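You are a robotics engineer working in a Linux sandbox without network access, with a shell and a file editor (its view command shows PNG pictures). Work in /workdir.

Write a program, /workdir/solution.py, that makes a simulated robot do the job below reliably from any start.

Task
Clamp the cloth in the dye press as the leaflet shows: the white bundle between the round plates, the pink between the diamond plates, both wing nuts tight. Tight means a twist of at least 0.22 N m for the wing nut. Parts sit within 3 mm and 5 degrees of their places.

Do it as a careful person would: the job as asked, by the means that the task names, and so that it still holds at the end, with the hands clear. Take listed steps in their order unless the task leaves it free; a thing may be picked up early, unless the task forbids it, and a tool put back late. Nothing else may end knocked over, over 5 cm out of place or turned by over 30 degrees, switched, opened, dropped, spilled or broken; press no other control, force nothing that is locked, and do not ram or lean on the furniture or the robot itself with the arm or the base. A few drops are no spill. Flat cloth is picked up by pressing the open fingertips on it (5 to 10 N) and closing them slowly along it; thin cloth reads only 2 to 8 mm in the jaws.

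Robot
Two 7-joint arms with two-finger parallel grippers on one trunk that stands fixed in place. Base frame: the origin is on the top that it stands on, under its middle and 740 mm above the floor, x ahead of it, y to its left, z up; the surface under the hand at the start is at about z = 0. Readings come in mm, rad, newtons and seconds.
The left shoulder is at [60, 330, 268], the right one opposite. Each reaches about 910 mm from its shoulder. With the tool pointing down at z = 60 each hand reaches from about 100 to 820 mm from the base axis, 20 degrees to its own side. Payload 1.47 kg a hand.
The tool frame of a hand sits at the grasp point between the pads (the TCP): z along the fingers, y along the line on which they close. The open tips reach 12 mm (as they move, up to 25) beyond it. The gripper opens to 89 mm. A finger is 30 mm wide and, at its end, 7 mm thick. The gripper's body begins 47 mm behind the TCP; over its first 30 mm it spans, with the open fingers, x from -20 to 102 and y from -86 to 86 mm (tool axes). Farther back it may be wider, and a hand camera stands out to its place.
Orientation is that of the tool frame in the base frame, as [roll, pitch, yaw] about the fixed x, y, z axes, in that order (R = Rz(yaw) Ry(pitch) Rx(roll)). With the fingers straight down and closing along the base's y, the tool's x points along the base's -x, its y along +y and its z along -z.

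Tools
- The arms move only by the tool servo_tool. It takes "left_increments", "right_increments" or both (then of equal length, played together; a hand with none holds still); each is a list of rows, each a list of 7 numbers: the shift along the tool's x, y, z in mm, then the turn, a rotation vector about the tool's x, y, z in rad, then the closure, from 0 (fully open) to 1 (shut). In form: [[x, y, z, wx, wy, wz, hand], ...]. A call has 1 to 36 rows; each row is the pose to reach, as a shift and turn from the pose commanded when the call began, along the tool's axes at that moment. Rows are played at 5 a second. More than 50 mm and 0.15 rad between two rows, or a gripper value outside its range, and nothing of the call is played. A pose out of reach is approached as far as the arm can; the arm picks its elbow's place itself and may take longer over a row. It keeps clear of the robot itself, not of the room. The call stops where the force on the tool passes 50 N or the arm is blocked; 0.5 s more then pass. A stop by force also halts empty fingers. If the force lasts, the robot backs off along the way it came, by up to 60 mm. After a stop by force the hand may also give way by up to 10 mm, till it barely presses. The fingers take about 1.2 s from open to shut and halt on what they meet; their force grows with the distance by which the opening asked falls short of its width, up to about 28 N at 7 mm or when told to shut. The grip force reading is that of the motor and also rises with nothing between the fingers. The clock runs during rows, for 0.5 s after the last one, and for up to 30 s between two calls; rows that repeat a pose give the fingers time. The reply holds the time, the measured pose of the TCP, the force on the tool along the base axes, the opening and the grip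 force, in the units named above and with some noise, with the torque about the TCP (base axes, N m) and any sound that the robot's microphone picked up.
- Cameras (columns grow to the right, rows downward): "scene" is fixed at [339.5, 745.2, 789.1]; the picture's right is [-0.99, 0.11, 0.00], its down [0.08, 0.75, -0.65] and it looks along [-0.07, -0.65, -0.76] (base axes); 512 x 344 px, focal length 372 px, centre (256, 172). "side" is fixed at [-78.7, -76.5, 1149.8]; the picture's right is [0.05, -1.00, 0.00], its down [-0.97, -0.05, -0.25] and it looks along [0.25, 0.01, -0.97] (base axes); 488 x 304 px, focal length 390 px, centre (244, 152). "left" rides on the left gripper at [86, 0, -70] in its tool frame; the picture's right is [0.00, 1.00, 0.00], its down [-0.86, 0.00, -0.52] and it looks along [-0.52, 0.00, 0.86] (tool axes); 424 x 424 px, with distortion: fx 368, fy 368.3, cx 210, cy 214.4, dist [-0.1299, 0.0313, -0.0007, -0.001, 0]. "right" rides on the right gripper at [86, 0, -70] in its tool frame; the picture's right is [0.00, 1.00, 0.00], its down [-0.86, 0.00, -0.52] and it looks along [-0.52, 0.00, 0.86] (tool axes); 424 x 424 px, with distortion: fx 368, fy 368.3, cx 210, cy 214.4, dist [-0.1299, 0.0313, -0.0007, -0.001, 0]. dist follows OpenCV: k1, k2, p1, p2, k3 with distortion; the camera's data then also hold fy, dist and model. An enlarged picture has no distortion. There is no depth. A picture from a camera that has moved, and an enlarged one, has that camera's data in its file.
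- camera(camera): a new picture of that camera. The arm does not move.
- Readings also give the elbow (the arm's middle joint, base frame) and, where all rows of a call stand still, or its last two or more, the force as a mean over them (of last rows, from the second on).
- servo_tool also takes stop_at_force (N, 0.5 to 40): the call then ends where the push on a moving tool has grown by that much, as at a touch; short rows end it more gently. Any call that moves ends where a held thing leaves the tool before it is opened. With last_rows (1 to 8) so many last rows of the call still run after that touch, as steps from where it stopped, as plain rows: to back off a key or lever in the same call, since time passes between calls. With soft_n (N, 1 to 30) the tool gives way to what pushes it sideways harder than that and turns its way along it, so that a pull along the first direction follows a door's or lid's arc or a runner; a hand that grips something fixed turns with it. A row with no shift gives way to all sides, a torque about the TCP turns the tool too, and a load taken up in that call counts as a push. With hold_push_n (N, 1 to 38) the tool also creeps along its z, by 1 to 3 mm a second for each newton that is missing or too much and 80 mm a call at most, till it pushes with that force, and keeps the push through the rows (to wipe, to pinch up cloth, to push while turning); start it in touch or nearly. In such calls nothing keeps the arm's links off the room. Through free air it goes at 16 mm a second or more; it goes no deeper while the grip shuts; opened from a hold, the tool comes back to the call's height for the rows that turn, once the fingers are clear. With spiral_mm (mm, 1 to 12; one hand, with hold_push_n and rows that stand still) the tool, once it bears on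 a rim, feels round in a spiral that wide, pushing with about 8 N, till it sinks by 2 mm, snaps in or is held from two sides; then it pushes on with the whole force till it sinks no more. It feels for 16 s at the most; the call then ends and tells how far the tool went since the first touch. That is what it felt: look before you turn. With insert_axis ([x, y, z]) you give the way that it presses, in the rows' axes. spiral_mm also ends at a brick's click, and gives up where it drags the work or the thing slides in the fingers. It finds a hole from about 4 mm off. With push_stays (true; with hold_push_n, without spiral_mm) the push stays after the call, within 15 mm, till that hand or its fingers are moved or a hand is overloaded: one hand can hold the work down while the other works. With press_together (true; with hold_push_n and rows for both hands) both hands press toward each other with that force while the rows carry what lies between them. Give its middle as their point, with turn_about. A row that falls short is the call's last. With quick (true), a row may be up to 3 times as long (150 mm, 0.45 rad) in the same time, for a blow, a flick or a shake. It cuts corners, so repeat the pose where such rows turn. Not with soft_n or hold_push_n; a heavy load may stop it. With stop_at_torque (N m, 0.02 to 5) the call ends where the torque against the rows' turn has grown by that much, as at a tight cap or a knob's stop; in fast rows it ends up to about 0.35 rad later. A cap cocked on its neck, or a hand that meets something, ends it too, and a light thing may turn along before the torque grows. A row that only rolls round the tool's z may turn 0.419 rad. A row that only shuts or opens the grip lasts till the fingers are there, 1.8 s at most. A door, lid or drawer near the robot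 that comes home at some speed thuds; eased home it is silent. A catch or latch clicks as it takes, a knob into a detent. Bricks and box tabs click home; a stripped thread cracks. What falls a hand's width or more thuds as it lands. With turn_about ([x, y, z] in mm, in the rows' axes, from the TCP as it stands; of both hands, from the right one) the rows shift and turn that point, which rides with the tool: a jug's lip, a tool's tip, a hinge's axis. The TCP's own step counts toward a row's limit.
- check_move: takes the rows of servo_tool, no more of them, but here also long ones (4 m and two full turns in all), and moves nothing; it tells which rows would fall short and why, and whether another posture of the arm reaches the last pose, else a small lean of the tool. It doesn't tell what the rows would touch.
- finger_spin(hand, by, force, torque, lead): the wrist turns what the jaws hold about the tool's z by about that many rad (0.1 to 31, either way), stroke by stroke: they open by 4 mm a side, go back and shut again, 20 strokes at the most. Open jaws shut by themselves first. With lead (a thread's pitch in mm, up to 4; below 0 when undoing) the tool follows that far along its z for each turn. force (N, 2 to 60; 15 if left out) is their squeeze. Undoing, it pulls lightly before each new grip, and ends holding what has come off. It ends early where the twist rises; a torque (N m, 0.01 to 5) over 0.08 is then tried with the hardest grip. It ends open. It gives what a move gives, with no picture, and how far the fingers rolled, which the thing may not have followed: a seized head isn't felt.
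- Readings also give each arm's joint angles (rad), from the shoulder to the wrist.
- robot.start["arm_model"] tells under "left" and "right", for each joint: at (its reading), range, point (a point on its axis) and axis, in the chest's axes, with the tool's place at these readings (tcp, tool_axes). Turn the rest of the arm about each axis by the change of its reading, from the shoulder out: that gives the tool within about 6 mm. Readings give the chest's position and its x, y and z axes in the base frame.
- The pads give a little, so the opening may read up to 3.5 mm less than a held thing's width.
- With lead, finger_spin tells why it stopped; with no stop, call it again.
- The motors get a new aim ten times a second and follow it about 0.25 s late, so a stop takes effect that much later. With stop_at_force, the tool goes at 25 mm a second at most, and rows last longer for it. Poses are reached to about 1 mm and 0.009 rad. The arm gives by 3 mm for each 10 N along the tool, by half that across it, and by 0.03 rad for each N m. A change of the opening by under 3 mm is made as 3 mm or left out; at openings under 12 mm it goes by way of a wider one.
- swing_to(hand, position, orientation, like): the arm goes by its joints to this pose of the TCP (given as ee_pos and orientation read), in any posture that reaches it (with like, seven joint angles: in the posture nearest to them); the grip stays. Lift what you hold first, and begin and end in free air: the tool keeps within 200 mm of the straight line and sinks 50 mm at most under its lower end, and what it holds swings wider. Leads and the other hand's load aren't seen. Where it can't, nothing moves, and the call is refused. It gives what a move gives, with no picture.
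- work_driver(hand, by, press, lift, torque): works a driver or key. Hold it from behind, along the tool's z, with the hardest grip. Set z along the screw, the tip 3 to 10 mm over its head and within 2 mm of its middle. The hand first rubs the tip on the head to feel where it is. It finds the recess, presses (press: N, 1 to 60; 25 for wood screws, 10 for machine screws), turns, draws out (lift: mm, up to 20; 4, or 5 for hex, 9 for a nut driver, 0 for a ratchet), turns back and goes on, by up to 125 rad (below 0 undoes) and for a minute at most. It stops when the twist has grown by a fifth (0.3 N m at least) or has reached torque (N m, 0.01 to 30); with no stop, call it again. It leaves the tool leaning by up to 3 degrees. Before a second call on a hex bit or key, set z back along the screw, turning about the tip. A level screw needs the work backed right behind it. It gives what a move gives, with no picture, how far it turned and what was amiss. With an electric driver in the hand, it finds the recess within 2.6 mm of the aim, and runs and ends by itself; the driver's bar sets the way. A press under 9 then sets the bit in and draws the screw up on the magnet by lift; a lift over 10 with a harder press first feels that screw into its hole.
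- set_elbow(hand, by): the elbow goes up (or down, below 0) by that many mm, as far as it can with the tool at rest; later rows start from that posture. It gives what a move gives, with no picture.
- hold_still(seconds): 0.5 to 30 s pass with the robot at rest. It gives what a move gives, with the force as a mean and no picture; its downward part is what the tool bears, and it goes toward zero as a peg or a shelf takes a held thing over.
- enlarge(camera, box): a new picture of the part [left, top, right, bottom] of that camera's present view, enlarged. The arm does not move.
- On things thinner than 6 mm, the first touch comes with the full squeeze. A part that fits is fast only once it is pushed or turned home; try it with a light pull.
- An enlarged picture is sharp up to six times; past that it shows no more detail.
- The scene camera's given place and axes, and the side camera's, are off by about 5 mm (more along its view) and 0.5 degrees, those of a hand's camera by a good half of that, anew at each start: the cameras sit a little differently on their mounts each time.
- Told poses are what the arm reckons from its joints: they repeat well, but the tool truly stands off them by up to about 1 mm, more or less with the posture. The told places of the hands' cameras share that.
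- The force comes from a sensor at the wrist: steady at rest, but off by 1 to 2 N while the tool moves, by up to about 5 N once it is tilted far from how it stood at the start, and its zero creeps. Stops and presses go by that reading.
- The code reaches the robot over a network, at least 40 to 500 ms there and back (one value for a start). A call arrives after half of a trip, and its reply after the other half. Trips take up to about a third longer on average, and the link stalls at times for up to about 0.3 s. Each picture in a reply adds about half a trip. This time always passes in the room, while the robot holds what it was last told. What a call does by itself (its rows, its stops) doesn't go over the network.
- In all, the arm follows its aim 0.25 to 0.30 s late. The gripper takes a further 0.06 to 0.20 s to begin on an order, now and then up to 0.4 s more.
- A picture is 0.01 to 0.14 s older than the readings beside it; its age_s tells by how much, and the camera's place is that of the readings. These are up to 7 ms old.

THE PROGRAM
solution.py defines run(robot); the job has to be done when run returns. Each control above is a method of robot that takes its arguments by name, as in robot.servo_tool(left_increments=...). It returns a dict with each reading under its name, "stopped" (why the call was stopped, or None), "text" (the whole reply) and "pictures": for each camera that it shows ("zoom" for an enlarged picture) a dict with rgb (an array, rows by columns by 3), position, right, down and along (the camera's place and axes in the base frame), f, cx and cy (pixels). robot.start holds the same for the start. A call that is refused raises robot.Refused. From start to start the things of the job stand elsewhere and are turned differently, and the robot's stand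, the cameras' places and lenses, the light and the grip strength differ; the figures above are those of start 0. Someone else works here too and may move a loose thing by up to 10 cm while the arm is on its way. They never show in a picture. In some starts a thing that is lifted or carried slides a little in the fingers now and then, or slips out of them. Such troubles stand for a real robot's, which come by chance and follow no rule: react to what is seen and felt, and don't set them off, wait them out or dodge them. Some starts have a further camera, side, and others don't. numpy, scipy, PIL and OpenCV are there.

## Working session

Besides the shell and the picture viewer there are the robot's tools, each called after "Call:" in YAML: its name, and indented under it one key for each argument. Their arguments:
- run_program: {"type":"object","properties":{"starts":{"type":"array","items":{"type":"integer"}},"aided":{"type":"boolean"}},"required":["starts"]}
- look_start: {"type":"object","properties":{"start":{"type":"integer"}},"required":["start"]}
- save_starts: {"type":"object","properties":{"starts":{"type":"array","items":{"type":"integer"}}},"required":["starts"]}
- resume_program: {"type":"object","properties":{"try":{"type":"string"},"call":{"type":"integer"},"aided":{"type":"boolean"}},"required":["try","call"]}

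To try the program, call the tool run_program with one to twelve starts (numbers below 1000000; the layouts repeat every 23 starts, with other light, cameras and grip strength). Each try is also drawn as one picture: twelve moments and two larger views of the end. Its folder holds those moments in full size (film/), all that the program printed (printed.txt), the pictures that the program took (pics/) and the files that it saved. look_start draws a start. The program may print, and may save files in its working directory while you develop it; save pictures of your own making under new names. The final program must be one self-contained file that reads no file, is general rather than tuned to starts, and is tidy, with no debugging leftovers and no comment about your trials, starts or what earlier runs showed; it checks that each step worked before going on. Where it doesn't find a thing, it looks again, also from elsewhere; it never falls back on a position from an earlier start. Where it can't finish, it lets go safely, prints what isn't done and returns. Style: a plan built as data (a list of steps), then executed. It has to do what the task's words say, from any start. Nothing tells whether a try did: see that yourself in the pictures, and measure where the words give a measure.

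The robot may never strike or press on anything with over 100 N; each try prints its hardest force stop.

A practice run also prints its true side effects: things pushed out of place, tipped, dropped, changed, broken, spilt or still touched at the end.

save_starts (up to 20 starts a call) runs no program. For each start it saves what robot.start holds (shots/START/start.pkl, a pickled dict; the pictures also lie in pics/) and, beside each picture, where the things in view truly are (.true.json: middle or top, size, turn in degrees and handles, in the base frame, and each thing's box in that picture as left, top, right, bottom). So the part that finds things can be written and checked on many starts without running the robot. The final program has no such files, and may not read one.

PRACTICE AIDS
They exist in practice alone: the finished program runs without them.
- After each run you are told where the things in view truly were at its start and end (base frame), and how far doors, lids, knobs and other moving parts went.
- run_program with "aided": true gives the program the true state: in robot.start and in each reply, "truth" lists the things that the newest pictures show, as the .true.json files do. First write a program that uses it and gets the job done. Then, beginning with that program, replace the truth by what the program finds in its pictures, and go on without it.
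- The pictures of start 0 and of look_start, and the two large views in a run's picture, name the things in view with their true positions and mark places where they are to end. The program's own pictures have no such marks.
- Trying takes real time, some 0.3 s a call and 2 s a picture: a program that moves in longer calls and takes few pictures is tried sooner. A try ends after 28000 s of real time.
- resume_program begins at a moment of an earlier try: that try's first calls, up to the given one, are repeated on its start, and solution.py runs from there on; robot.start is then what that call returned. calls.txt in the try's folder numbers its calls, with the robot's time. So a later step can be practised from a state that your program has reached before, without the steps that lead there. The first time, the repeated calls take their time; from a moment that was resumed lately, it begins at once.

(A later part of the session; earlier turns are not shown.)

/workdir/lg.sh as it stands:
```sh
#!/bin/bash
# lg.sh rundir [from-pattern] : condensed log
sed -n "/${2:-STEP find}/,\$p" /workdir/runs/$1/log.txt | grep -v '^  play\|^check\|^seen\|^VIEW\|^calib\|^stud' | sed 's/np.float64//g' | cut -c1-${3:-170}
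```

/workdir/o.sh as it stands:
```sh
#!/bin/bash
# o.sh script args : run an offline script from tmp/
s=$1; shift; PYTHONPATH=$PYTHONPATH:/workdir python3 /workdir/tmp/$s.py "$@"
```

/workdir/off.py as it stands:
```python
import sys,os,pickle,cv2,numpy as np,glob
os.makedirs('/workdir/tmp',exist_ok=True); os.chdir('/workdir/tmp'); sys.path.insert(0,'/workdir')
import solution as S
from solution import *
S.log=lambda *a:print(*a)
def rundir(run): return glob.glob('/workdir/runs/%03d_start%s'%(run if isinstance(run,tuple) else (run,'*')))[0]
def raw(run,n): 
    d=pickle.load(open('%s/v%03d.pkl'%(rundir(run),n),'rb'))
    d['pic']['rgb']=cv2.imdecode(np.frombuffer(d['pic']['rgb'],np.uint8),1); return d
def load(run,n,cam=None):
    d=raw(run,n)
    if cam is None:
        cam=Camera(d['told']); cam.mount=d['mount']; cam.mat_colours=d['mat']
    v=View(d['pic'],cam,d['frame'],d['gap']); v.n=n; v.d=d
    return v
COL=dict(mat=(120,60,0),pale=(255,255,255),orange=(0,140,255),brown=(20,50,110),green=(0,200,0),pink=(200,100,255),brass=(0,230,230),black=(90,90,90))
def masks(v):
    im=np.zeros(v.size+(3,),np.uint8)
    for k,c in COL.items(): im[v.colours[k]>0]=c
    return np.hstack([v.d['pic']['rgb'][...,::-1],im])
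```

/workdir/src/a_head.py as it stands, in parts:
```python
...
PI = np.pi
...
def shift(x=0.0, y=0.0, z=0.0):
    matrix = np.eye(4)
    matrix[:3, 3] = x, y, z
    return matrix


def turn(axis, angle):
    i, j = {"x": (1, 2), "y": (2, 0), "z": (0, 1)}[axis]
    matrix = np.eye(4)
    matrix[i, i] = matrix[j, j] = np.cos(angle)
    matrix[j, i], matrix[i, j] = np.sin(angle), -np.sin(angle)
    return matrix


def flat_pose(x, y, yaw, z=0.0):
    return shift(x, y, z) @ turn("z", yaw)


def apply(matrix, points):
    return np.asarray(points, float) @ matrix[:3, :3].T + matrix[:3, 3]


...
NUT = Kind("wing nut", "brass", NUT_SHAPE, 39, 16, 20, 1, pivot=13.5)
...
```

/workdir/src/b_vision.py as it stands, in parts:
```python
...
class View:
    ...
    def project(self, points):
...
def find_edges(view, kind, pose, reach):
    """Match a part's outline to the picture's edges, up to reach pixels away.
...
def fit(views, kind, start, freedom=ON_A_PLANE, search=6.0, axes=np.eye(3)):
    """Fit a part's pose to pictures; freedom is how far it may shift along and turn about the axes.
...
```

```bash
cd /workdir; ./lg.sh 014_start4 'STEP put on the first' 200 | cut -c1-150 | head -150
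```

```text
STEP put on the first wing nut 0 610.9 37 13:15:43
PICK right wing nut [310. -72.  10.] Grip(yaw=(3.204095078823163), tilt=0.0, ahead=0.0, by=1, rise=0.0)
recognise wing nut [310.06 -72.     0.  ] [ 0.68 -0.1   0.  ] 3.2 0.78 0.93
gripped 15.9 15.6 28.0 [-0.7  0.   0.2]
INHAND wing nut [ 0.25 -0.04 26.85] change [-0.   -0.02  0.55] [-0.     0.12  -0.008] 0.9 [0.35 0.37]
LOWER put on the first wing nut left 1.22 entry -6.78
PRESS right 172.74 -22.33 33.8 135.86
INPLACE put on the first wing nut [-0.17 -0.13  0.  ] 44.9 1.52
STEP put on the second wing nut 0 654.2 39 13:16:27
PICK left wing nut [309.  15.   8.] Grip(yaw=(1.1774440378027429), tilt=0.95, ahead=0.0, by=0, rise=0.0)
recognise wing nut [305.25   4.48   8.  ] [0.14 0.38 0.  ] 158.0 0.69 0.93
gripped 38.3 38.6 27.1 [ 0.  -0.4 -0.9]
SETDOWN [334.98  71.35  28.62   2.62  -0.42]
PICK left wing nut [319.  79.  10.] Grip(yaw=(-2.0873777543708796), tilt=0.0, ahead=0.0, by=1, rise=0.0)
recognise wing nut [321.05  78.44   0.  ] [0.26 0.23 0.  ] 59.1 0.92 0.95
gripped 15.9 15.6 27.9 [-0.4  0.1 -1.1]
INHAND wing nut [-0.49 -0.15 25.93] change [-0.   -0.12  0.33] [-0.     0.119  0.001] 0.96 [0.85 0.96]
LOWER put on the second wing nut left 0.82 entry -7.18
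PRESS left 172.99 -22.19 33.98 136.28
INPLACE put on the second wing nut [-0.28 -0.16  0.  ] -88.9 1.49
STEP run the first wing nut down 0 740.4 41 13:17:49
PRESS left 172.94 -22.21 33.96 136.33
STROKE 0 109.78 [ 0.01 -0.04  0.04] [-0.1  1.   1.6] 15.9 None
STROKE 1 109.15 [-0.03  0.04  0.01] [-2.5 -1.3  1.8] 15.9 None
STROKE 2 108.53 [ 0.02 -0.02  0.03] [-1.9 -2.5 -1. ] 15.9 None
STROKE 3 107.9 [-0.01 -0.03  0.03] [-4.1  0.9  2.6] 15.9 None
STROKE 4 107.28 [-0.04 -0.03  0.03] [-4.2  0.3  0.5] 15.9 None
STROKE 5 106.65 [ 0.01 -0.03  0.04] [-2.7 -1.8 -1. ] 15.9 None
STROKE 6 106.03 [ 0.02 -0.01  0.03] [-3.7  0.  -0.4] 15.9 None
STROKE 7 105.4 [-0.06  0.06  0.03] [-3.5 -0.2 -0.3] 15.9 None
STROKE 8 104.78 [-0.02 -0.03  0.04] [-3.8  0.1 -0.2] 15.9 None
STROKE 9 104.15 [0.04 0.04 0.04] [-2.  -2.4 -0.9] 15.9 None
STROKE 10 103.53 [-0.03  0.    0.03] [-3.9  0.3 -0.4] 15.9 None
STEP tighten the second wing nut 0 886.7 42 13:21:40
PRESS left 172.54 -22.19 33.78 136.55
STROKE 0 109.67 [0.06 0.02 0.01] [-1.5  0.   2.4] 15.9 None
STROKE 1 109.05 [ 0.   -0.04  0.02] [-0.9 -0.3 -0.5] 15.9 None
STROKE 2 108.42 [ 0.01 -0.05  0.01] [-0.5 -0.5 -0.8] 15.9 None
STROKE 3 107.8 [ 0.01 -0.05  0.04] [-2.6 -2.7 -0.7] 15.9 None
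STROKE 4 107.17 [ 0.   -0.03  0.04] [-2.5 -2.3 -0.9] 15.9 None
STROKE 5 106.55 [ 0.01 -0.09  0.01] [-0.9 -0.1 -1.1] 15.9 None
STROKE 6 105.92 [-0.09 -0.12  0.03] [-1.2  1.1 -0.6] 15.9 None
STROKE 7 105.3 [ 0.01 -0.05  0.02] [-3.7  0.2  2.2] 15.9 None
STROKE 8 104.67 [ 0.   -0.12  0.03] [-0.9  0.  -0.7] 15.9 None
STROKE 9 104.05 [ 0.02 -0.02  0.03] [-2.4 -1.7 -0.7] 15.9 None
STROKE 10 103.42 [ 0.01 -0.01  0.03] [-2.1 -2.9 -0.8] 15.9 None
STROKE 11 102.8 [ 0.03 -0.08  0.02] [-2.5 -2.5 -0.6] 15.9 None
TORQUE 12 1.273 [ 0.01 -0.07 -0.06] [ 0.3  2.  -0.3] 15.9 [('left_mean force', [0.18, 1.86, -0.4]), ('right_mean force', [-0.44, -0.21, 0.09])]
TORQUE 12 1.233 [ 0.   -0.03  0.03] [-0.9 -0.7 -0.8] 15.7 [('left_mean force', [-0.9, -0.31, -0.62]), ('right_mean force', [-0.46, -0.18, 0.07])]
TORQUE 12 1.191 [ 0.01 -0.18 -0.01] [-0.7  0.5 -0.4] 15.7 [('left_mean force', [-0.68, 0.43, -0.37]), ('right_mean force', [-0.46, -0.14, 0.08])]
TORQUE 12 1.153 [ 0.   -0.02 -0.02] [-0.3  0.1 -0.5] 15.7 [('left_mean force', [-0.37, 0.18, -0.55]), ('right_mean force', [-0.44, -0.13, 0.12])]
TORQUE 12 1.116 [-0.01 -0.13 -0.04] [-1.   0.6 -0.1] 15.1 [('left_mean force', [-0.65, 0.32, -0.39]), ('right_mean force', [-0.44, -0.12, 0.1])]
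TORQUE 12 1.072 [ 0.01 -0.1   0.  ] [-0.6 -0.2 -0.7] 15.1 [('left_mean force', [-0.66, -0.04, -0.52]), ('right_mean force', [-0.43, -0.16, 0.1])]
TORQUE 12 1.035 [ 0.02 -0.07  0.06] [-0.6  0.3 -0.3] 15.1 [('left_mean force', [-0.65, 0.11, -0.51]), ('right_mean force', [-0.44, -0.15, 0.1])]
TORQUE 12 0.993 [ 0.   -0.12  0.08] [-0.8  0.2 -0.6] 15.1 [('left_mean force', [-0.71, 0.19, -0.55]), ('right_mean force', [-0.46, -0.13, 0.08])]
TORQUE 12 0.955 [ 0.   -0.15  0.06] [-0.9  0.4 -0.1] 15.1 [('left_mean force', [-0.94, 0.23, -0.43]), ('right_mean force', [-0.45, -0.14, 0.06])]
TORQUE 12 0.915 [-0.06 -0.05  0.08] [-0.9  0.3 -0.3] 15.1 [('left_mean force', [-0.88, 0.2, -0.43]), ('right_mean force', [-0.45, -0.13, 0.06])]
TORQUE 12 0.878 [-0.05 -0.08  0.09] [-0.7  0.3 -0.3] 15.1 [('left_mean force', [-1.0, 0.2, -0.4]), ('right_mean force', [-0.46, -0.13, 0.12])]
TORQUE 12 0.833 [ 0.   -0.12  0.04] [-1.   0.2 -0.2] 15.1 [('left_mean force', [-0.96, 0.13, -0.26]), ('right_mean force', [-0.45, -0.11, 0.11])]
TORQUE 12 0.798 [-0.01 -0.08  0.1 ] [-0.9  0.2 -0.4] 15.1 [('left_mean force', [-0.89, 0.18, -0.36]), ('right_mean force', [-0.48, -0.14, 0.14])]
TORQUE 12 0.758 [-0.03 -0.09  0.12] [-0.6  0.3 -0.5] 15.1 [('left_mean force', [-0.69, 0.34, -0.38]), ('right_mean force', [-0.43, -0.12, 0.17])]
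TORQUE 12 0.72 [-0.02 -0.1   0.11] [-0.6  0.2 -0.4] 15.1 [('left_mean force', [-0.75, 0.31, -0.32]), ('right_mean force', [-0.4, -0.12, 0.13])]
TORQUE 12 0.678 [-0.02 -0.06  0.1 ] [-0.6  0.2 -0.5] 14.8 [('left_mean force', [-0.63, 0.14, -0.37]), ('right_mean force', [-0.39, -0.14, 0.13])]
TORQUE 12 0.636 [ 0.01 -0.11  0.12] [-1.   0.2 -0.3] 14.8 [('left_mean force', [-0.99, 0.03, -0.35]), ('right_mean force', [-0.41, -0.17, 0.17])]
TORQUE 12 0.601 [-0.02 -0.09  0.12] [-0.9  0.1 -0.3] 15.1 [('left_mean force', [-0.97, 0.12, -0.39]), ('right_mean force', [-0.38, -0.16, 0.18])]
TORQUE 12 0.559 [-0.01 -0.08  0.13] [-0.8  0.2 -0.4] 15.1 [('left_mean force', [-0.84, 0.16, -0.37]), ('right_mean force', [-0.4, -0.16, 0.19])]
TORQUE 12 0.513 [-0.03 -0.13  0.14] [-0.9  0.2 -0.5] 15.1 [('left_mean force', [-0.78, 0.28, -0.53]), ('right_mean force', [-0.37, -0.17, 0.21])]
TORQUE 12 0.477 [ 0.02 -0.06  0.04] [-1.3 -1.1 -0.5] 15.1 [('left_mean force', [-0.63, 0.27, 0.08]), ('right_mean force', [-0.39, -0.18, 0.18])]
TORQUE 12 0.435 [ 0.06 -0.15  0.06] [-0.9 -1.7 -0.6] 15.1 [('left_mean force', [-0.94, 0.31, 0.09]), ('right_mean force', [-0.39, -0.18, 0.16])]
TORQUE 12 0.398 [ 0.14 -0.16  0.08] [-0.7 -1.5 -0.7] 15.1 [('left_mean force', [-1.03, 0.16, 0.15]), ('right_mean force', [-0.42, -0.17, 0.17])]
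TORQUE 12 0.36 [ 0.13 -0.18  0.07] [-0.8 -1.8 -0.5] 15.1 [('left_mean force', [-1.1, 0.08, 0.21]), ('right_mean force', [-0.42, -0.14, 0.17])]
TORQUE 12 0.316 [-0.05 -0.1   0.2 ] [-0.4  1.7  0.1] 15.1 [('left_mean force', [-1.14, 0.42, 0.11]), ('right_mean force', [-0.41, -0.15, 0.15])]
TORQUE 12 0.281 [-0.02 -0.12  0.07] [-1.6 -0.8 -0.6] 15.1 [('left_mean force', [-0.84, 0.46, 0.15]), ('right_mean force', [-0.43, -0.18, 0.15])]
TORQUE 12 0.238 [ 0.1  -0.14  0.14] [-0.1 -0.6 -0.5] 15.1 [('left_mean force', [-0.83, 0.58, 0.16]), ('right_mean force', [-0.43, -0.17, 0.15])]
TORQUE 12 0.196 [ 0.12 -0.15  0.11] [-0.5 -1.2 -0.4] 15.1 [('left_mean force', [-0.79, 0.52, 0.14]), ('right_mean force', [-0.42, -0.21, 0.15])]
TORQUE 12 0.161 [-0.06 -0.1   0.18] [-0.2  1.6 -0.1] 15.1 [('left_mean force', [-0.82, 0.53, 0.23]), ('right_mean force', [-0.4, -0.19, 0.15])]
TORQUE 12 0.119 [-0.04 -0.11  0.17] [-0.8  0.3 -0.2] 15.1 [('left_mean force', [-0.97, 0.44, -0.13]), ('right_mean force', [-0.44, -0.21, 0.15])]
TORQUE 12 0.077 [-0.07 -0.08  0.19] [-0.8  0.6 -0.2] 15.1 [('left_mean force', [-0.98, 0.47, -0.21]), ('right_mean force', [-0.42, -0.21, 0.13])]
TORQUE 12 0.042 [-0.02 -0.13  0.17] [-0.7  0.  -0.3] 15.1 [('left_mean force', [-0.89, 0.54, -0.13]), ('right_mean force', [-0.42, -0.24, 0.14])]
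TORQUE 12 -0.0 [-0.02 -0.08  0.2 ] [-0.7  0.2 -0.3] 15.1 [('left_mean force', [-0.76, 0.59, -0.02]), ('right_mean force', [-0.45, -0.23, 0.16])]
TORQUE 12 -0.043 [-0.09 -0.06  0.2 ] [-0.8  0.9  0.2] 15.1 [('left_mean force', [-0.85, 0.68, -0.01]), ('right_mean force', [-0.43, -0.25, 0.15])]
TORQUE 12 -0.082 [-0.11 -0.11  0.19] [-1.4  0.9  0.7] 15.1 [('left_mean force', [-1.04, 0.62, -0.01]), ('right_mean force', [-0.43, -0.26, 0.15])]
TORQUE 12 -0.124 [-0.08 -0.14  0.21] [-1.   0.8  0.1] 15.1 [('left_mean force', [-1.17, 0.58, -0.07]), ('right_mean force', [-0.44, -0.25, 0.13])]
TORQUE 12 -0.161 [ 0.01 -0.13  0.19] [-0.9 -0.1 -0.2] 15.1 [('left_mean force', [-1.22, 0.53, 0.21]), ('right_mean force', [-0.44, -0.23, 0.14])]
TORQUE 12 -0.198 [-0.03 -0.16  0.18] [-1.2  0.2  0.2] 15.1 [('left_mean force', [-0.96, 0.56, -0.01]), ('right_mean force', [-0.42, -0.22, 0.13])]
TORQUE 12 -0.239 [-0.07 -0.08  0.28] [-1.1  0.7  0. ] 15.1 [('left_mean force', [-1.09, 0.61, -0.03]), ('right_mean force', [-0.42, -0.23, 0.13])]
TORQUE 12 -0.278 [-0.1  -0.08  0.28] [-1.1  0.9  0.1] 15.1 [('left_mean force', [-1.17, 0.66, 0.03]), ('right_mean force', [-0.43, -0.24, 0.1])]
STROKE 12 102.0 [-0.07 -0.11  0.43] [-1.5  0.6  0.2] 15.7 stopped in row 10 (left hand): the torque grew by the amount asked; the commanded pose is no
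STEP tighten the first wing nut 0 1137.7 43 13:31:32
PRESS left 172.49 -21.89 33.81 136.06
STROKE 0 103.53 [ 0.03 -0.06  0.01] [-2.8 -1.2  1.7] 15.9 None
TORQUE 1 -2.936 [-0.06 -0.11 -0.01] [-0.8  0.4 -0.5] 15.9 [('left_mean force', [-0.67, 0.38, -0.35]), ('right_mean force', [-0.38, -0.17, 0.15])]
TORQUE 1 -2.969 [-0.04 -0.07  0.05] [-0.7  0.5 -0.4] 15.9 [('left_mean force', [-0.68, 0.58, -0.47]), ('right_mean force', [-0.37, -0.24, 0.11])]
TORQUE 1 -3.008 [-0.03 -0.08  0.05] [-0.6  0.4 -0.5] 15.9 [('left_mean force', [-0.73, 0.4, -0.55]), ('right_mean force', [-0.37, -0.22, 0.11])]
TORQUE 1 -3.055 [-0.03 -0.06  0.05] [-0.6  0.5 -0.3] 15.9 [('left_mean force', [-0.7, 0.49, -0.46]), ('right_mean force', [-0.32, -0.22, 0.12])]
TORQUE 1 -3.091 [-0.07 -0.11  0.04] [-0.9  0.7 -0.4] 15.9 [('left_mean force', [-0.79, 0.58, -0.37]), ('right_mean force', [-0.31, -0.26, 0.11])]
TORQUE 1 -3.133 [-0.03 -0.1   0.05] [-0.8  0.4 -0.2] 15.9 [('left_mean force', [-0.79, 0.38, -0.28]), ('right_mean force', [-0.32, -0.26, 0.14])]
TORQUE 1 3.116 [-0.01 -0.11  0.04] [-0.9  0.4 -0.3] 15.9 [('left_mean force', [-0.82, 0.39, -0.31]), ('right_mean force', [-0.34, -0.24, 0.13])]
TORQUE 1 3.072 [-0.02 -0.1   0.02] [-0.7  0.4 -0.4] 15.9 [('left_mean force', [-0.77, 0.45, -0.35]), ('right_mean force', [-0.31, -0.23, 0.12])]
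TORQUE 1 3.036 [-0.02 -0.13  0.04] [-1.   0.5 -0.4] 15.9 [('left_mean force', [-1.03, 0.41, -0.43]), ('right_mean force', [-0.29, -0.19, 0.12])]
TORQUE 1 2.99 [-0.01 -0.09  0.04] [-0.8  0.4 -0.5] 15.9 [('left_mean force', [-0.82, 0.34, -0.35]), ('right_mean force', [-0.35, -0.22, 0.11])]
TORQUE 1 2.957 [-0.02 -0.12  0.05] [-0.9  0.3 -0.4] 15.9 [('left_mean force', [-0.87, 0.45, -0.39]), ('right_mean force', [-0.36, -0.19, 0.09])]
TORQUE 1 2.91 [ 0.   -0.11  0.04] [-0.8  0.2 -0.4] 15.9 [('left_mean force', [-0.87, 0.34, -0.41]), ('right_mean force', [-0.34, -0.21, 0.07])]
TORQUE 1 2.875 [-0.03 -0.15  0.04] [-1.1  0.4 -0.3] 15.9 [('left_mean force', [-0.96, 0.29, -0.39]), ('right_mean force', [-0.4, -0.25, 0.08])]
TORQUE 1 2.833 [-0.12 -0.07  0.03] [-0.8  0.8 -0.3] 15.9 [('left_mean force', [-0.69, 0.71, -0.42]), ('right_mean force', [-0.36, -0.22, 0.07])]
TORQUE 1 2.793 [-0.03 -0.13  0.05] [-1.   0.3 -0.4] 15.9 [('left_mean force', [-0.85, 0.41, -0.4]), ('right_mean force', [-0.36, -0.21, 0.04])]
TORQUE 1 2.755 [ 0.01 -0.12  0.05] [-0.8  0.2 -0.3] 15.9 [('left_mean force', [-0.95, 0.33, -0.29]), ('right_mean force', [-0.34, -0.19, 0.05])]
TORQUE 1 2.713 [-0.05 -0.13  0.05] [-1.   0.5 -0.1] 15.9 [('left_mean force', [-0.92, 0.4, -0.1]), ('right_mean force', [-0.33, -0.2, 0.02])]
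TORQUE 1 2.674 [-0.06 -0.13  0.05] [-1.   0.5 -0.2] 15.9 [('left_mean force', [-0.97, 0.51, -0.14]), ('right_mean force', [-0.32, -0.16, 0.06])]
TORQUE 1 2.631 [ 0.09 -0.18  0.03] [-1.1 -0.2 -0.1] 15.9 [('left_mean force', [-1.06, 0.06, -0.21]), ('right_mean force', [-0.29, -0.18, 0.04])]
TORQUE 1 2.594 [-0.02 -0.12  0.05] [-0.8  0.2 -0.2] 15.9 [('left_mean force', [-0.78, 0.17, -0.22]), ('right_mean force', [-0.28, -0.18, 0.03])]
TORQUE 1 2.554 [-0.03 -0.13  0.03] [-0.9  0.3 -0.2] 15.9 [('left_mean force', [-0.72, 0.27, -0.14]), ('right_mean force', [-0.28, -0.19, 0.06])]
TORQUE 1 2.514 [ 0.02 -0.15  0.04] [-0.9  0.1 -0.3] 15.9 [('left_mean force', [-0.82, 0.14, -0.13]), ('right_mean force', [-0.29, -0.16, 0.05])]
TORQUE 1 2.472 [-0.11 -0.12  0.04] [-1.   0.8 -0.1] 15.7 [('left_mean force', [-0.95, 0.48, -0.19]), ('right_mean force', [-0.28, -0.18, 0.05])]
TORQUE 1 2.433 [ 0.03 -0.19 -0.02] [-1.   0.1 -0.4] 15.7 [('left_mean force', [-0.92, 0.22, -0.27]), ('right_mean force', [-0.31, -0.13, 0.07])]
TORQUE 1 2.395 [ 0.01 -0.16 -0.02] [-0.7 -0.1 -0.5] 15.7 [('left_mean force', [-0.7, 0.06, -0.28]), ('right_mean force', [-0.27, -0.14, 0.06])]
TORQUE 1 2.351 [-0.13 -0.13 -0.03] [-0.6  0.6 -0.2] 15.1 [('left_mean force', [-0.52, 0.48, -0.22]), ('right_mean force', [-0.25, -0.13, 0.04])]
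TORQUE 1 2.311 [ 0.05 -0.17 -0.04] [-1.2  0.3 -0.3] 15.1 [('left_mean force', [-1.0, 0.37, -0.2]), ('right_mean force', [-0.27, -0.12, 0.06])]
TORQUE 1 2.273 [-0.03 -0.11  0.04] [-1.   0.4 -0.1] 15.1 [('left_mean force', [-0.98, 0.37, -0.19]), ('right_mean force', [-0.27, -0.15, 0.06])]
TORQUE 1 2.234 [-0.03 -0.12  0.05] [-1.   0.3 -0.5] 15.1 [('left_mean force', [-0.96, 0.44, -0.19]), ('right_mean force', [-0.27, -0.18, 0.06])]
TORQUE 1 2.196 [-0.05 -0.11  0.05] [-0.9  0.5 -0.2] 15.1 [('left_mean force', [-0.94, 0.44, -0.12]), ('right_mean force', [-0.28, -0.17, 0.05])]
TORQUE 1 2.153 [-0.02 -0.15  0.05] [-1.   0.4 -0.1] 15.1 [('left_mean force', [-0.92, 0.51, -0.15]), ('right_mean force', [-0.25, -0.19, 0.05])]
TORQUE 1 2.117 [-0.05 -0.13  0.05] [-1.   0.6 -0.2] 15.1 [('left_mean force', [-0.88, 0.37, -0.18]), ('right_mean force', [-0.25, -0.22, 0.06])]
TORQUE 1 2.072 [-0.05 -0.12  0.06] [-0.9  0.8  0.2] 15.1 [('left_mean force', [-1.02, 0.39, -0.09]), ('right_mean force', [-0.25, -0.2, 0.08])]
TORQUE 1 2.034 [-0.09 -0.12  0.04] [-1.1  0.9  0.1] 15.1 [('left_mean force', [-0.86, 0.5, -0.11]), ('right_mean force', [-0.27, -0.23, 0.13])]
TORQUE 1 1.995 [-0.08 -0.11  0.01] [-0.8  1.   0.3] 15.1 [('left_mean force', [-0.92, 0.57, -0.06]), ('right_mean force', [-0.27, -0.2, 0.08])]
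TORQUE 1 1.955 [-0.06 -0.13  0.05] [-0.9  0.2 -0.2] 15.1 [('left_mean force', [-0.91, 0.57, -0.17]), ('right_mean force', [-0.25, -0.19, 0.09])]
TORQUE 1 1.917 [-0.04 -0.1   0.03] [-0.9  0.5 -0.2] 15.1 [('left_mean force', [-0.8, 0.46, -0.22]), ('right_mean force', [-0.25, -0.2, 0.08])]
TORQUE 1 1.871 [-0.05 -0.11  0.02] [-0.8  0.5 -0.3] 15.1 [('left_mean force', [-0.81, 0.45, -0.12]), ('right_mean force', [-0.28, -0.22, 0.07])]
TORQUE 1 1.834 [-0.06 -0.11  0.03] [-0.7  0.6 -0.1] 15.1 [('left_mean force', [-0.74, 0.46, -0.06]), ('right_mean force', [-0.26, -0.24, 0.05])]
TORQUE 1 1.796 [-0.06 -0.12  0.04] [-0.8  0.5 -0.1] 15.1 [('left_mean force', [-0.8, 0.44, -0.03]), ('right_mean force', [-0.26, -0.27, 0.03])]
STROKE 1 103.2 [-0.02 -0.12  0.08] [-0.9  0.8  0.3] 15.1 stopped in row 2 (left hand): the torque grew by the amount asked; the commanded pose is now 
STEP check the second wing nut 0 1256.3 44 13:36:56
PRESS left 172.51 -22.26 33.63 135.29
TORQUE 0 2.8 [ 0.01 -0.15 -0.05] [-2.4  0.1  0.1] 15.7 [('left_mean force', [-2.02, 0.25, 0.24]), ('right_mean force', [-0.32, -0.17, 0.07])]
TORQUE 0 2.763 [-0.14 -0.17 -0.04] [ 0.   0.5 -0.1] 15.7 [('left_mean force', [-0.06, 0.49, 0.02]), ('right_mean force', [-0.3, -0.15, 0.06])]
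TORQUE 0 2.723 [-0.07 -0.14 -0.09] [-1.4  0.8  0.2] 15.1 [('left_mean force', [-1.2, 0.85, 0.25]), ('right_mean force', [-0.29, -0.14, 0.06])]
TORQUE 0 2.683 [-0.1  -0.2   0.05] [-0.8  0.4  0.1] 15.1 [('left_mean force', [-0.77, 0.19, 0.14]), ('right_mean force', [-0.33, -0.15, 0.07])]
TORQUE 0 2.648 [-0.05 -0.11  0.24] [-1.7  1.   1.2] 15.1 [('left_mean force', [-1.19, 0.21, 0.36]), ('right_mean force', [-0.3, -0.16, 0.05])]
TORQUE 0 2.612 [ 0.01 -0.13  0.28] [-1.  -0.1  0.2] 15.7 [('left_mean force', [-1.04, -0.05, 0.28]), ('right_mean force', [-0.3, -0.13, 0.07])]
TORQUE 0 2.575 [ 0.   -0.14  0.34] [-1.2  0.   0.1] 15.7 [('left_mean force', [-1.24, 0.04, 0.28]), ('right_mean force', [-0.28, -0.11, 0.05])]
TORQUE 0 2.533 [-0.03 -0.13  0.36] [-0.2 -1.   0.1] 15.7 [('left_mean force', [-0.57, -0.41, 0.18]), ('right_mean force', [-0.28, -0.11, 0.07])]
TORQUE 0 2.494 [-0.03 -0.11  0.38] [-1.3  0.3  0.3] 15.7 [('left_mean force', [-1.23, 0.22, 0.27]), ('right_mean force', [-0.28, -0.13, 0.06])]
STROKE 0 101.94 [-0.03 -0.11  0.38] [-1.3  0.3  0.3] 15.7 stopped in row 2 (left hand): the torque grew by the amount asked; the commanded pose is now
STEP move the hands clear 0 1297.7 45 13:38:30
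```

View /workdir/runs/014_start4/film.png

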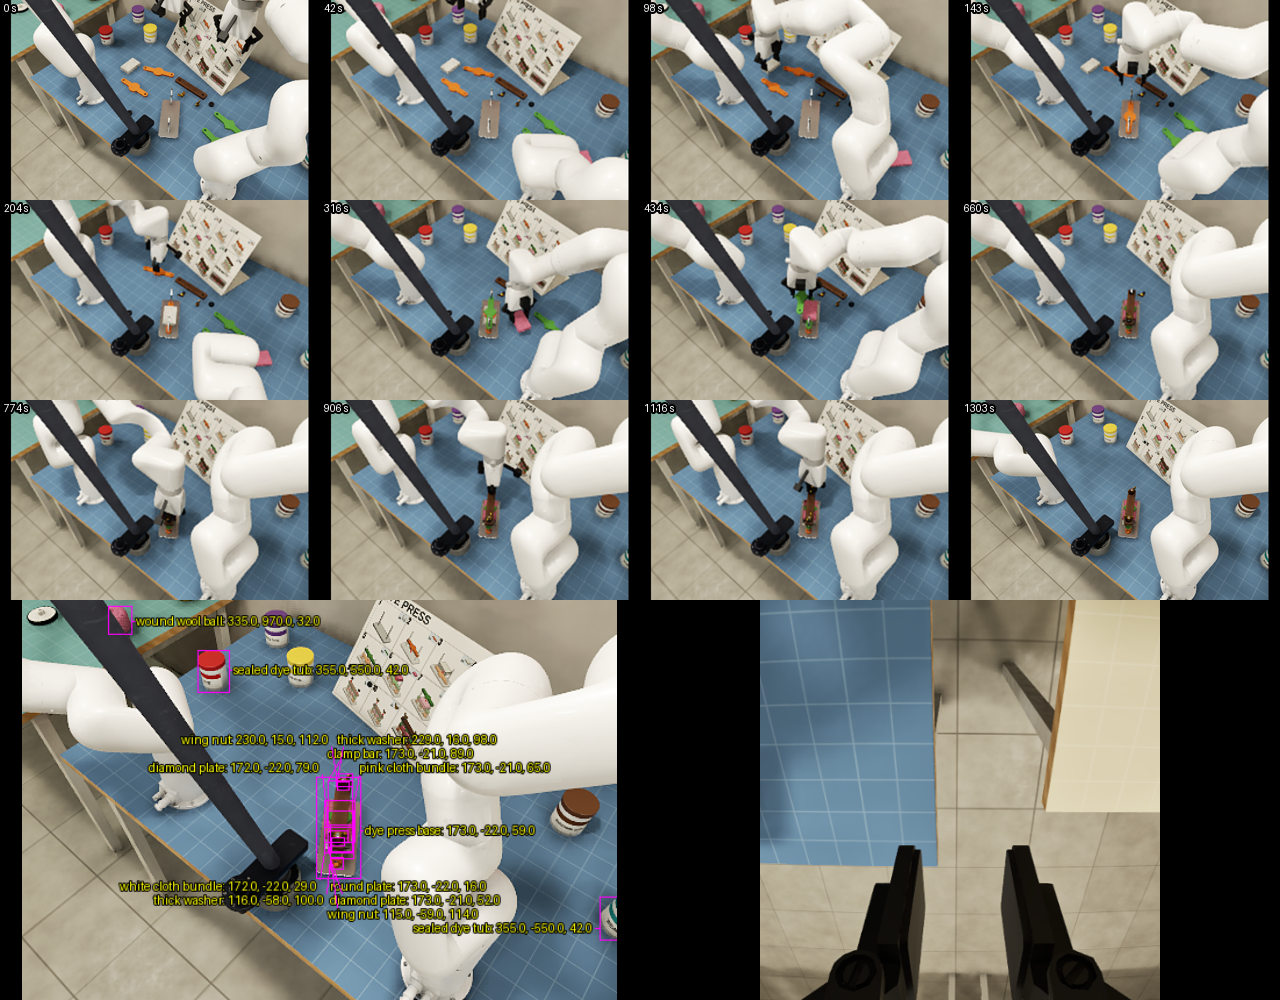

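```bash
cd /workdir; ./lg.sh 014_start12 'STEP first washer' 170 | head -50; ls runs/014_start12/*placed* runs/014_start4/*placed* | tail -30 | tr '\n' ' '; python3 mont.py my/s1.png 4 420 $(ls runs/014_start12/*held* | tail -2) $(ls runs/014_start12/*placed* | tail -1) $(ls runs/014_start12/*stud* | tail -1) $(ls runs/014_start4/*held* | tail -2) $(ls runs/014_start4/*placed* | tail -2)
```

```text
STEP first washer 0 446.7 37 13:13:02
PICK right washer [ 49. 137.   4.] Grip(yaw=(3.9269908169872414), tilt=0.0, ahead=0.0, by=1, rise=0.0)
recognise washer [ 51.07 136.2    0.  ] [-0.08 -0.19  0.  ] 2.8 0.78 0.9
gripped 23.5 23.7 27.8 [ 0.3 -0.1  0. ]
INHAND washer [-0.26  0.17 26.35] change [-0.    0.17 -0.15] [-0.     0.001  0.086] 0.81 [0.89 1.  ]
LOWER first washer left -0.35 entry -23.35
PRESS right 211.27 -13.8 104.4 135.92
WASHER 0.58 0.03 0.49
STEP second washer 0 488.3 38 13:13:43
PICK right washer [ 82. -35.   4.] Grip(yaw=(5.497787143782138), tilt=0.8, ahead=(0.0), by=1, rise=0.0)
recognise washer [ 81.61 -34.58   0.  ] [0.44 0.34 0.  ] -24.4 0.5 0.24
  hunt washer [ 81.8 -34.9   4. ] [0. 0. 9.] 0.66 True
  hunt washer [ 82.  -34.8   4. ] [ 0.  0. 40.] 0.66 True
  hunt washer [ 82.  -34.8   4. ] [ 0.  0. 27.] 0.66 True
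  hunt washer [ 81.8 -34.9   4. ] [0. 0. 9.] 0.66 True
gripped 24.0 23.7 28.2 [ 0.1 -0.8 -0.2]
SETDOWN [ 340.01 -147.11   30.06    4.71    0.8 ]
PICK right washer [ 340. -140.    4.] Grip(yaw=(3.9269908169872414), tilt=0.0, ahead=0.0, by=1, rise=0.0)
recognise washer [ 339.6  -139.54    0.  ] [ 0.17 -0.12  0.  ] -4.2 0.77 0.9
gripped 24.0 23.7 27.8 [ 0.1 -0.1  0. ]
INHAND washer [-0.08  0.3  26.04] change [-0.    0.29 -0.46] [ 0.    -0.009  0.208] 0.86 [0.92 0.72]
LOWER second washer left -0.04 entry -23.04
PRESS right 211.54 -14.4 104.49 135.84
WASHER 0.69 0.02 0.29
STEP put on the first wing nut 0 585.5 46 13:15:12
PICK right wing nut [315.  19.  10.] Grip(yaw=(3.4708811561165813), tilt=0.0, ahead=0.0, by=1, rise=0.0)
recognise wing nut [314.67  17.5    0.  ] [1.16 0.41 0.  ] 18.8 0.8 0.92
gripped 16.1 15.6 28.0 [ 0.3 -0.3  0. ]
INHAND wing nut [ 0.4  0.2 27.1] change [-0.    0.26  0.3 ] [0.    0.092 0.002] 0.97 [0.71 0.77]
LOWER put on the first wing nut left 0.98 entry -7.02
PRESS right 211.27 -14.28 104.36 135.77
INPLACE put on the first wing nut [-0.06  0.3   0.  ] -41.7 1.62
STEP put on the second wing nut 0 615.6 48 13:15:43
PICK right wing nut [316. -51.  10.] Grip(yaw=(3.493102624146073), tilt=0.0, ahead=0.0, by=1, rise=0.0)
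recognise wing nut [316.51 -50.31   0.  ] [1.11 0.25 0.  ] 19.7 0.81 0.91
gripped 16.1 15.6 27.4 [ 0.1 -0.1  0.2]
INHAND wing nut [ 0.23  0.24 26.85] change [-0.    0.3   0.15] [0.    0.124 0.003] 0.99 [0.92 0.54]
LOWER put on the second wing nut left 1.03 entry -6.97
TROUBLE the studs of the press are not to be seen
STEP put on the second wing nut 1 664.6 51 13:16:33
TROUBLE the studs of the press are not to be seen
STEP put on the second wing nut 2 681.4 53 13:16:48
TROUBLE the studs of the press are not to be seen
runs/014_start12/d015_008_placed.jpg runs/014_start12/d027_020_placed.jpg runs/014_start12/d031_026_placed.jpg runs/014_start12/d035_032_placed.jpg runs/014_start12/d039_038_placed.jpg runs/014_start12/d043_044_placed.jpg runs/014_start12/d047_050_placed.jpg runs/014_start12/d065_073_placed.jpg runs/014_start4/d015_008_placed.jpg runs/014_start4/d019_014_placed.jpg runs/014_start4/d023_020_placed.jpg runs/014_start4/d027_026_placed.jpg runs/014_start4/d033_033_placed.jpg runs/014_start4/d041_047_placed.jpg runs/014_start4/d047_054_placed.jpg runs/014_start4/d059_072_placed.jpg runs/014_start4/d065_079_placed.jpg 
```

View /workdir/my/s1.png

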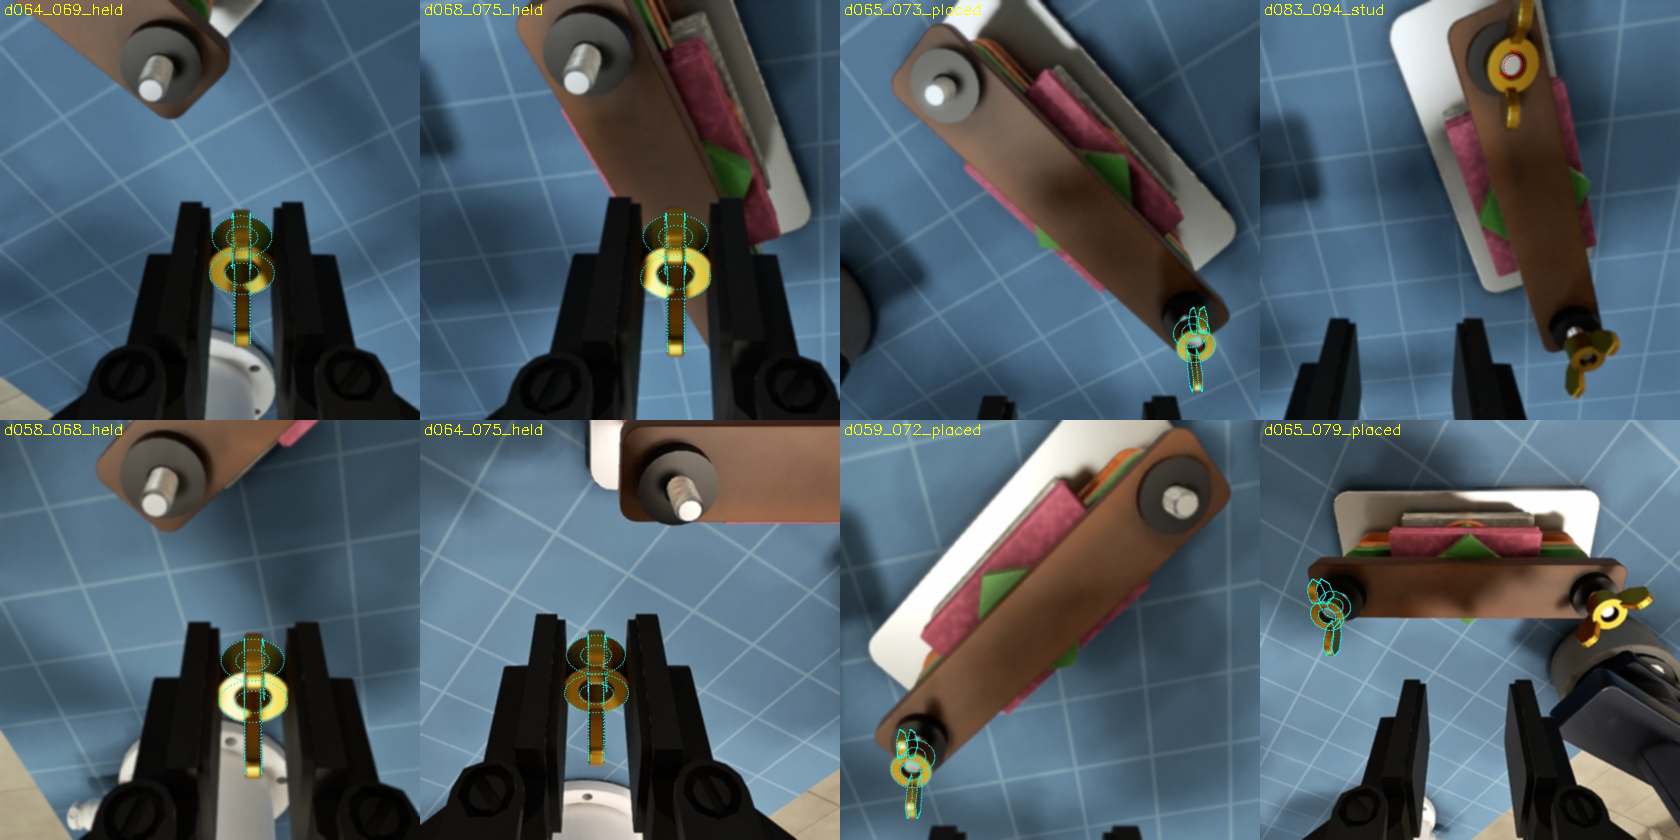

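```bash
cd /workdir; cat > tmp/n1.py <<'E'
from off import *
ims=[]
def ov(v,kind,pose,title):
    p=v.project(apply(pose,kind.shape.points)); c=p.mean(0); r=np.ptp(p,axis=0).max()*0.7
    s=420/(2*r); M=np.array([[s,0,-s*(c[0]-r)],[0,s,-s*(c[1]-r)]])
    im=cv2.warpAffine((255*(v.d['pic']['rgb'][...,::-1]/255.)**0.6).astype(np.uint8),M,(420,420),flags=cv2.INTER_CUBIC)
    for u in p: cv2.circle(im,tuple(np.round(M@np.r_[u,1]).astype(int).tolist()),1,(255,255,0),-1)
    pts,nr,found,st=find_edges(v,kind,pose,4)
    for u in found[st>0.08]: cv2.circle(im,tuple(np.round(M@np.r_[u,1]).astype(int).tolist()),1,(0,0,255),-1)
    cv2.putText(im,title,(5,15),0,0.5,(0,255,255)); ims.append(im)
for r,n,xy,a in (((14,12),62,(314,17.5),19),((14,12),66,(316,-50),20)):
    P=flat_pose(*xy,np.radians(a))
    for k in (0,1):
        v=load(r,n+k); p,s=fit([v],NUT,P,search=3); print(n+k,np.round(p[:3,3],2),s); ov(v,NUT,p,str(n+k))
    p,s=fit([load(r,n),load(r,n+1)],NUT,P,(3,3,3,.1,.1,.1),search=3); print('both',np.round(p[:3,3],2),np.round(Rotation.from_matrix(p[:3,:3]).as_euler('xyz'),3),s)
    v=load(r,n+2); F=v.carrier; H=shift(0.3,0.2,26.7)@turn('y',PI)
    for fr in ((0.01,2,5,0,0,.1),(5,2,0.01,0,0,.1),(5,2,5,0,0,.1),(5,2,5,0,0.2,.1)):
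        p,s=fit([v],NUT,F@H,fr,3,F[:3,:3]); h=np.linalg.inv(F)@p; print(fr,np.round(h[:3,3],2),np.round(Rotation.from_matrix(h[:3,:3]@H[:3,:3].T).as_rotvec(),3),round(s,2))
        if fr[0]<1 or fr[4]: ov(v,NUT,p,str(fr))
cv2.imwrite('/workdir/my/s1.png',np.vstack([np.hstack(ims[i:i+4]) for i in (0,4)]))
E
./o.sh n1
```

```text
62 [313.49  17.08   0.  ] 0.8922413793103449
63 [314.67  17.5    0.  ] 0.810126582278481
both [312.04  16.69  -3.14] [0.004 0.062 0.327] 0.8223844282238443
(0.01, 2, 5, 0, 0, 0.1) [ 0.3   0.27 26.45] [-0.    -0.    -0.005] 0.9
(5, 2, 0.01, 0, 0, 0.1) [-0.02  0.28 26.7 ] [-0.    -0.    -0.004] 0.89
(5, 2, 5, 0, 0, 0.1) [-2.3   0.25 29.39] [ 0.    -0.    -0.003] 0.95
(5, 2, 5, 0, 0.2, 0.1) [-1.26  0.27 28.62] [-0.     0.041 -0.003] 0.97
66 [315.44 -50.54   0.  ] 0.8658008658008658
67 [316.53 -50.3    0.  ] 0.808641975308642
both [314.41 -51.03  -2.48] [-0.001  0.055  0.344] 0.8365853658536585
(0.01, 2, 5, 0, 0, 0.1) [ 0.3   0.35 26.26] [-0.     0.     0.001] 0.88
(5, 2, 0.01, 0, 0, 0.1) [-0.23  0.3  26.7 ] [-0.     0.    -0.004] 0.84
(5, 2, 5, 0, 0, 0.1) [-1.85  0.27 28.43] [-0.     0.    -0.005] 0.86
(5, 2, 5, 0, 0.2, 0.1) [-0.74  0.29 27.68] [-0.     0.082 -0.002] 0.96
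```

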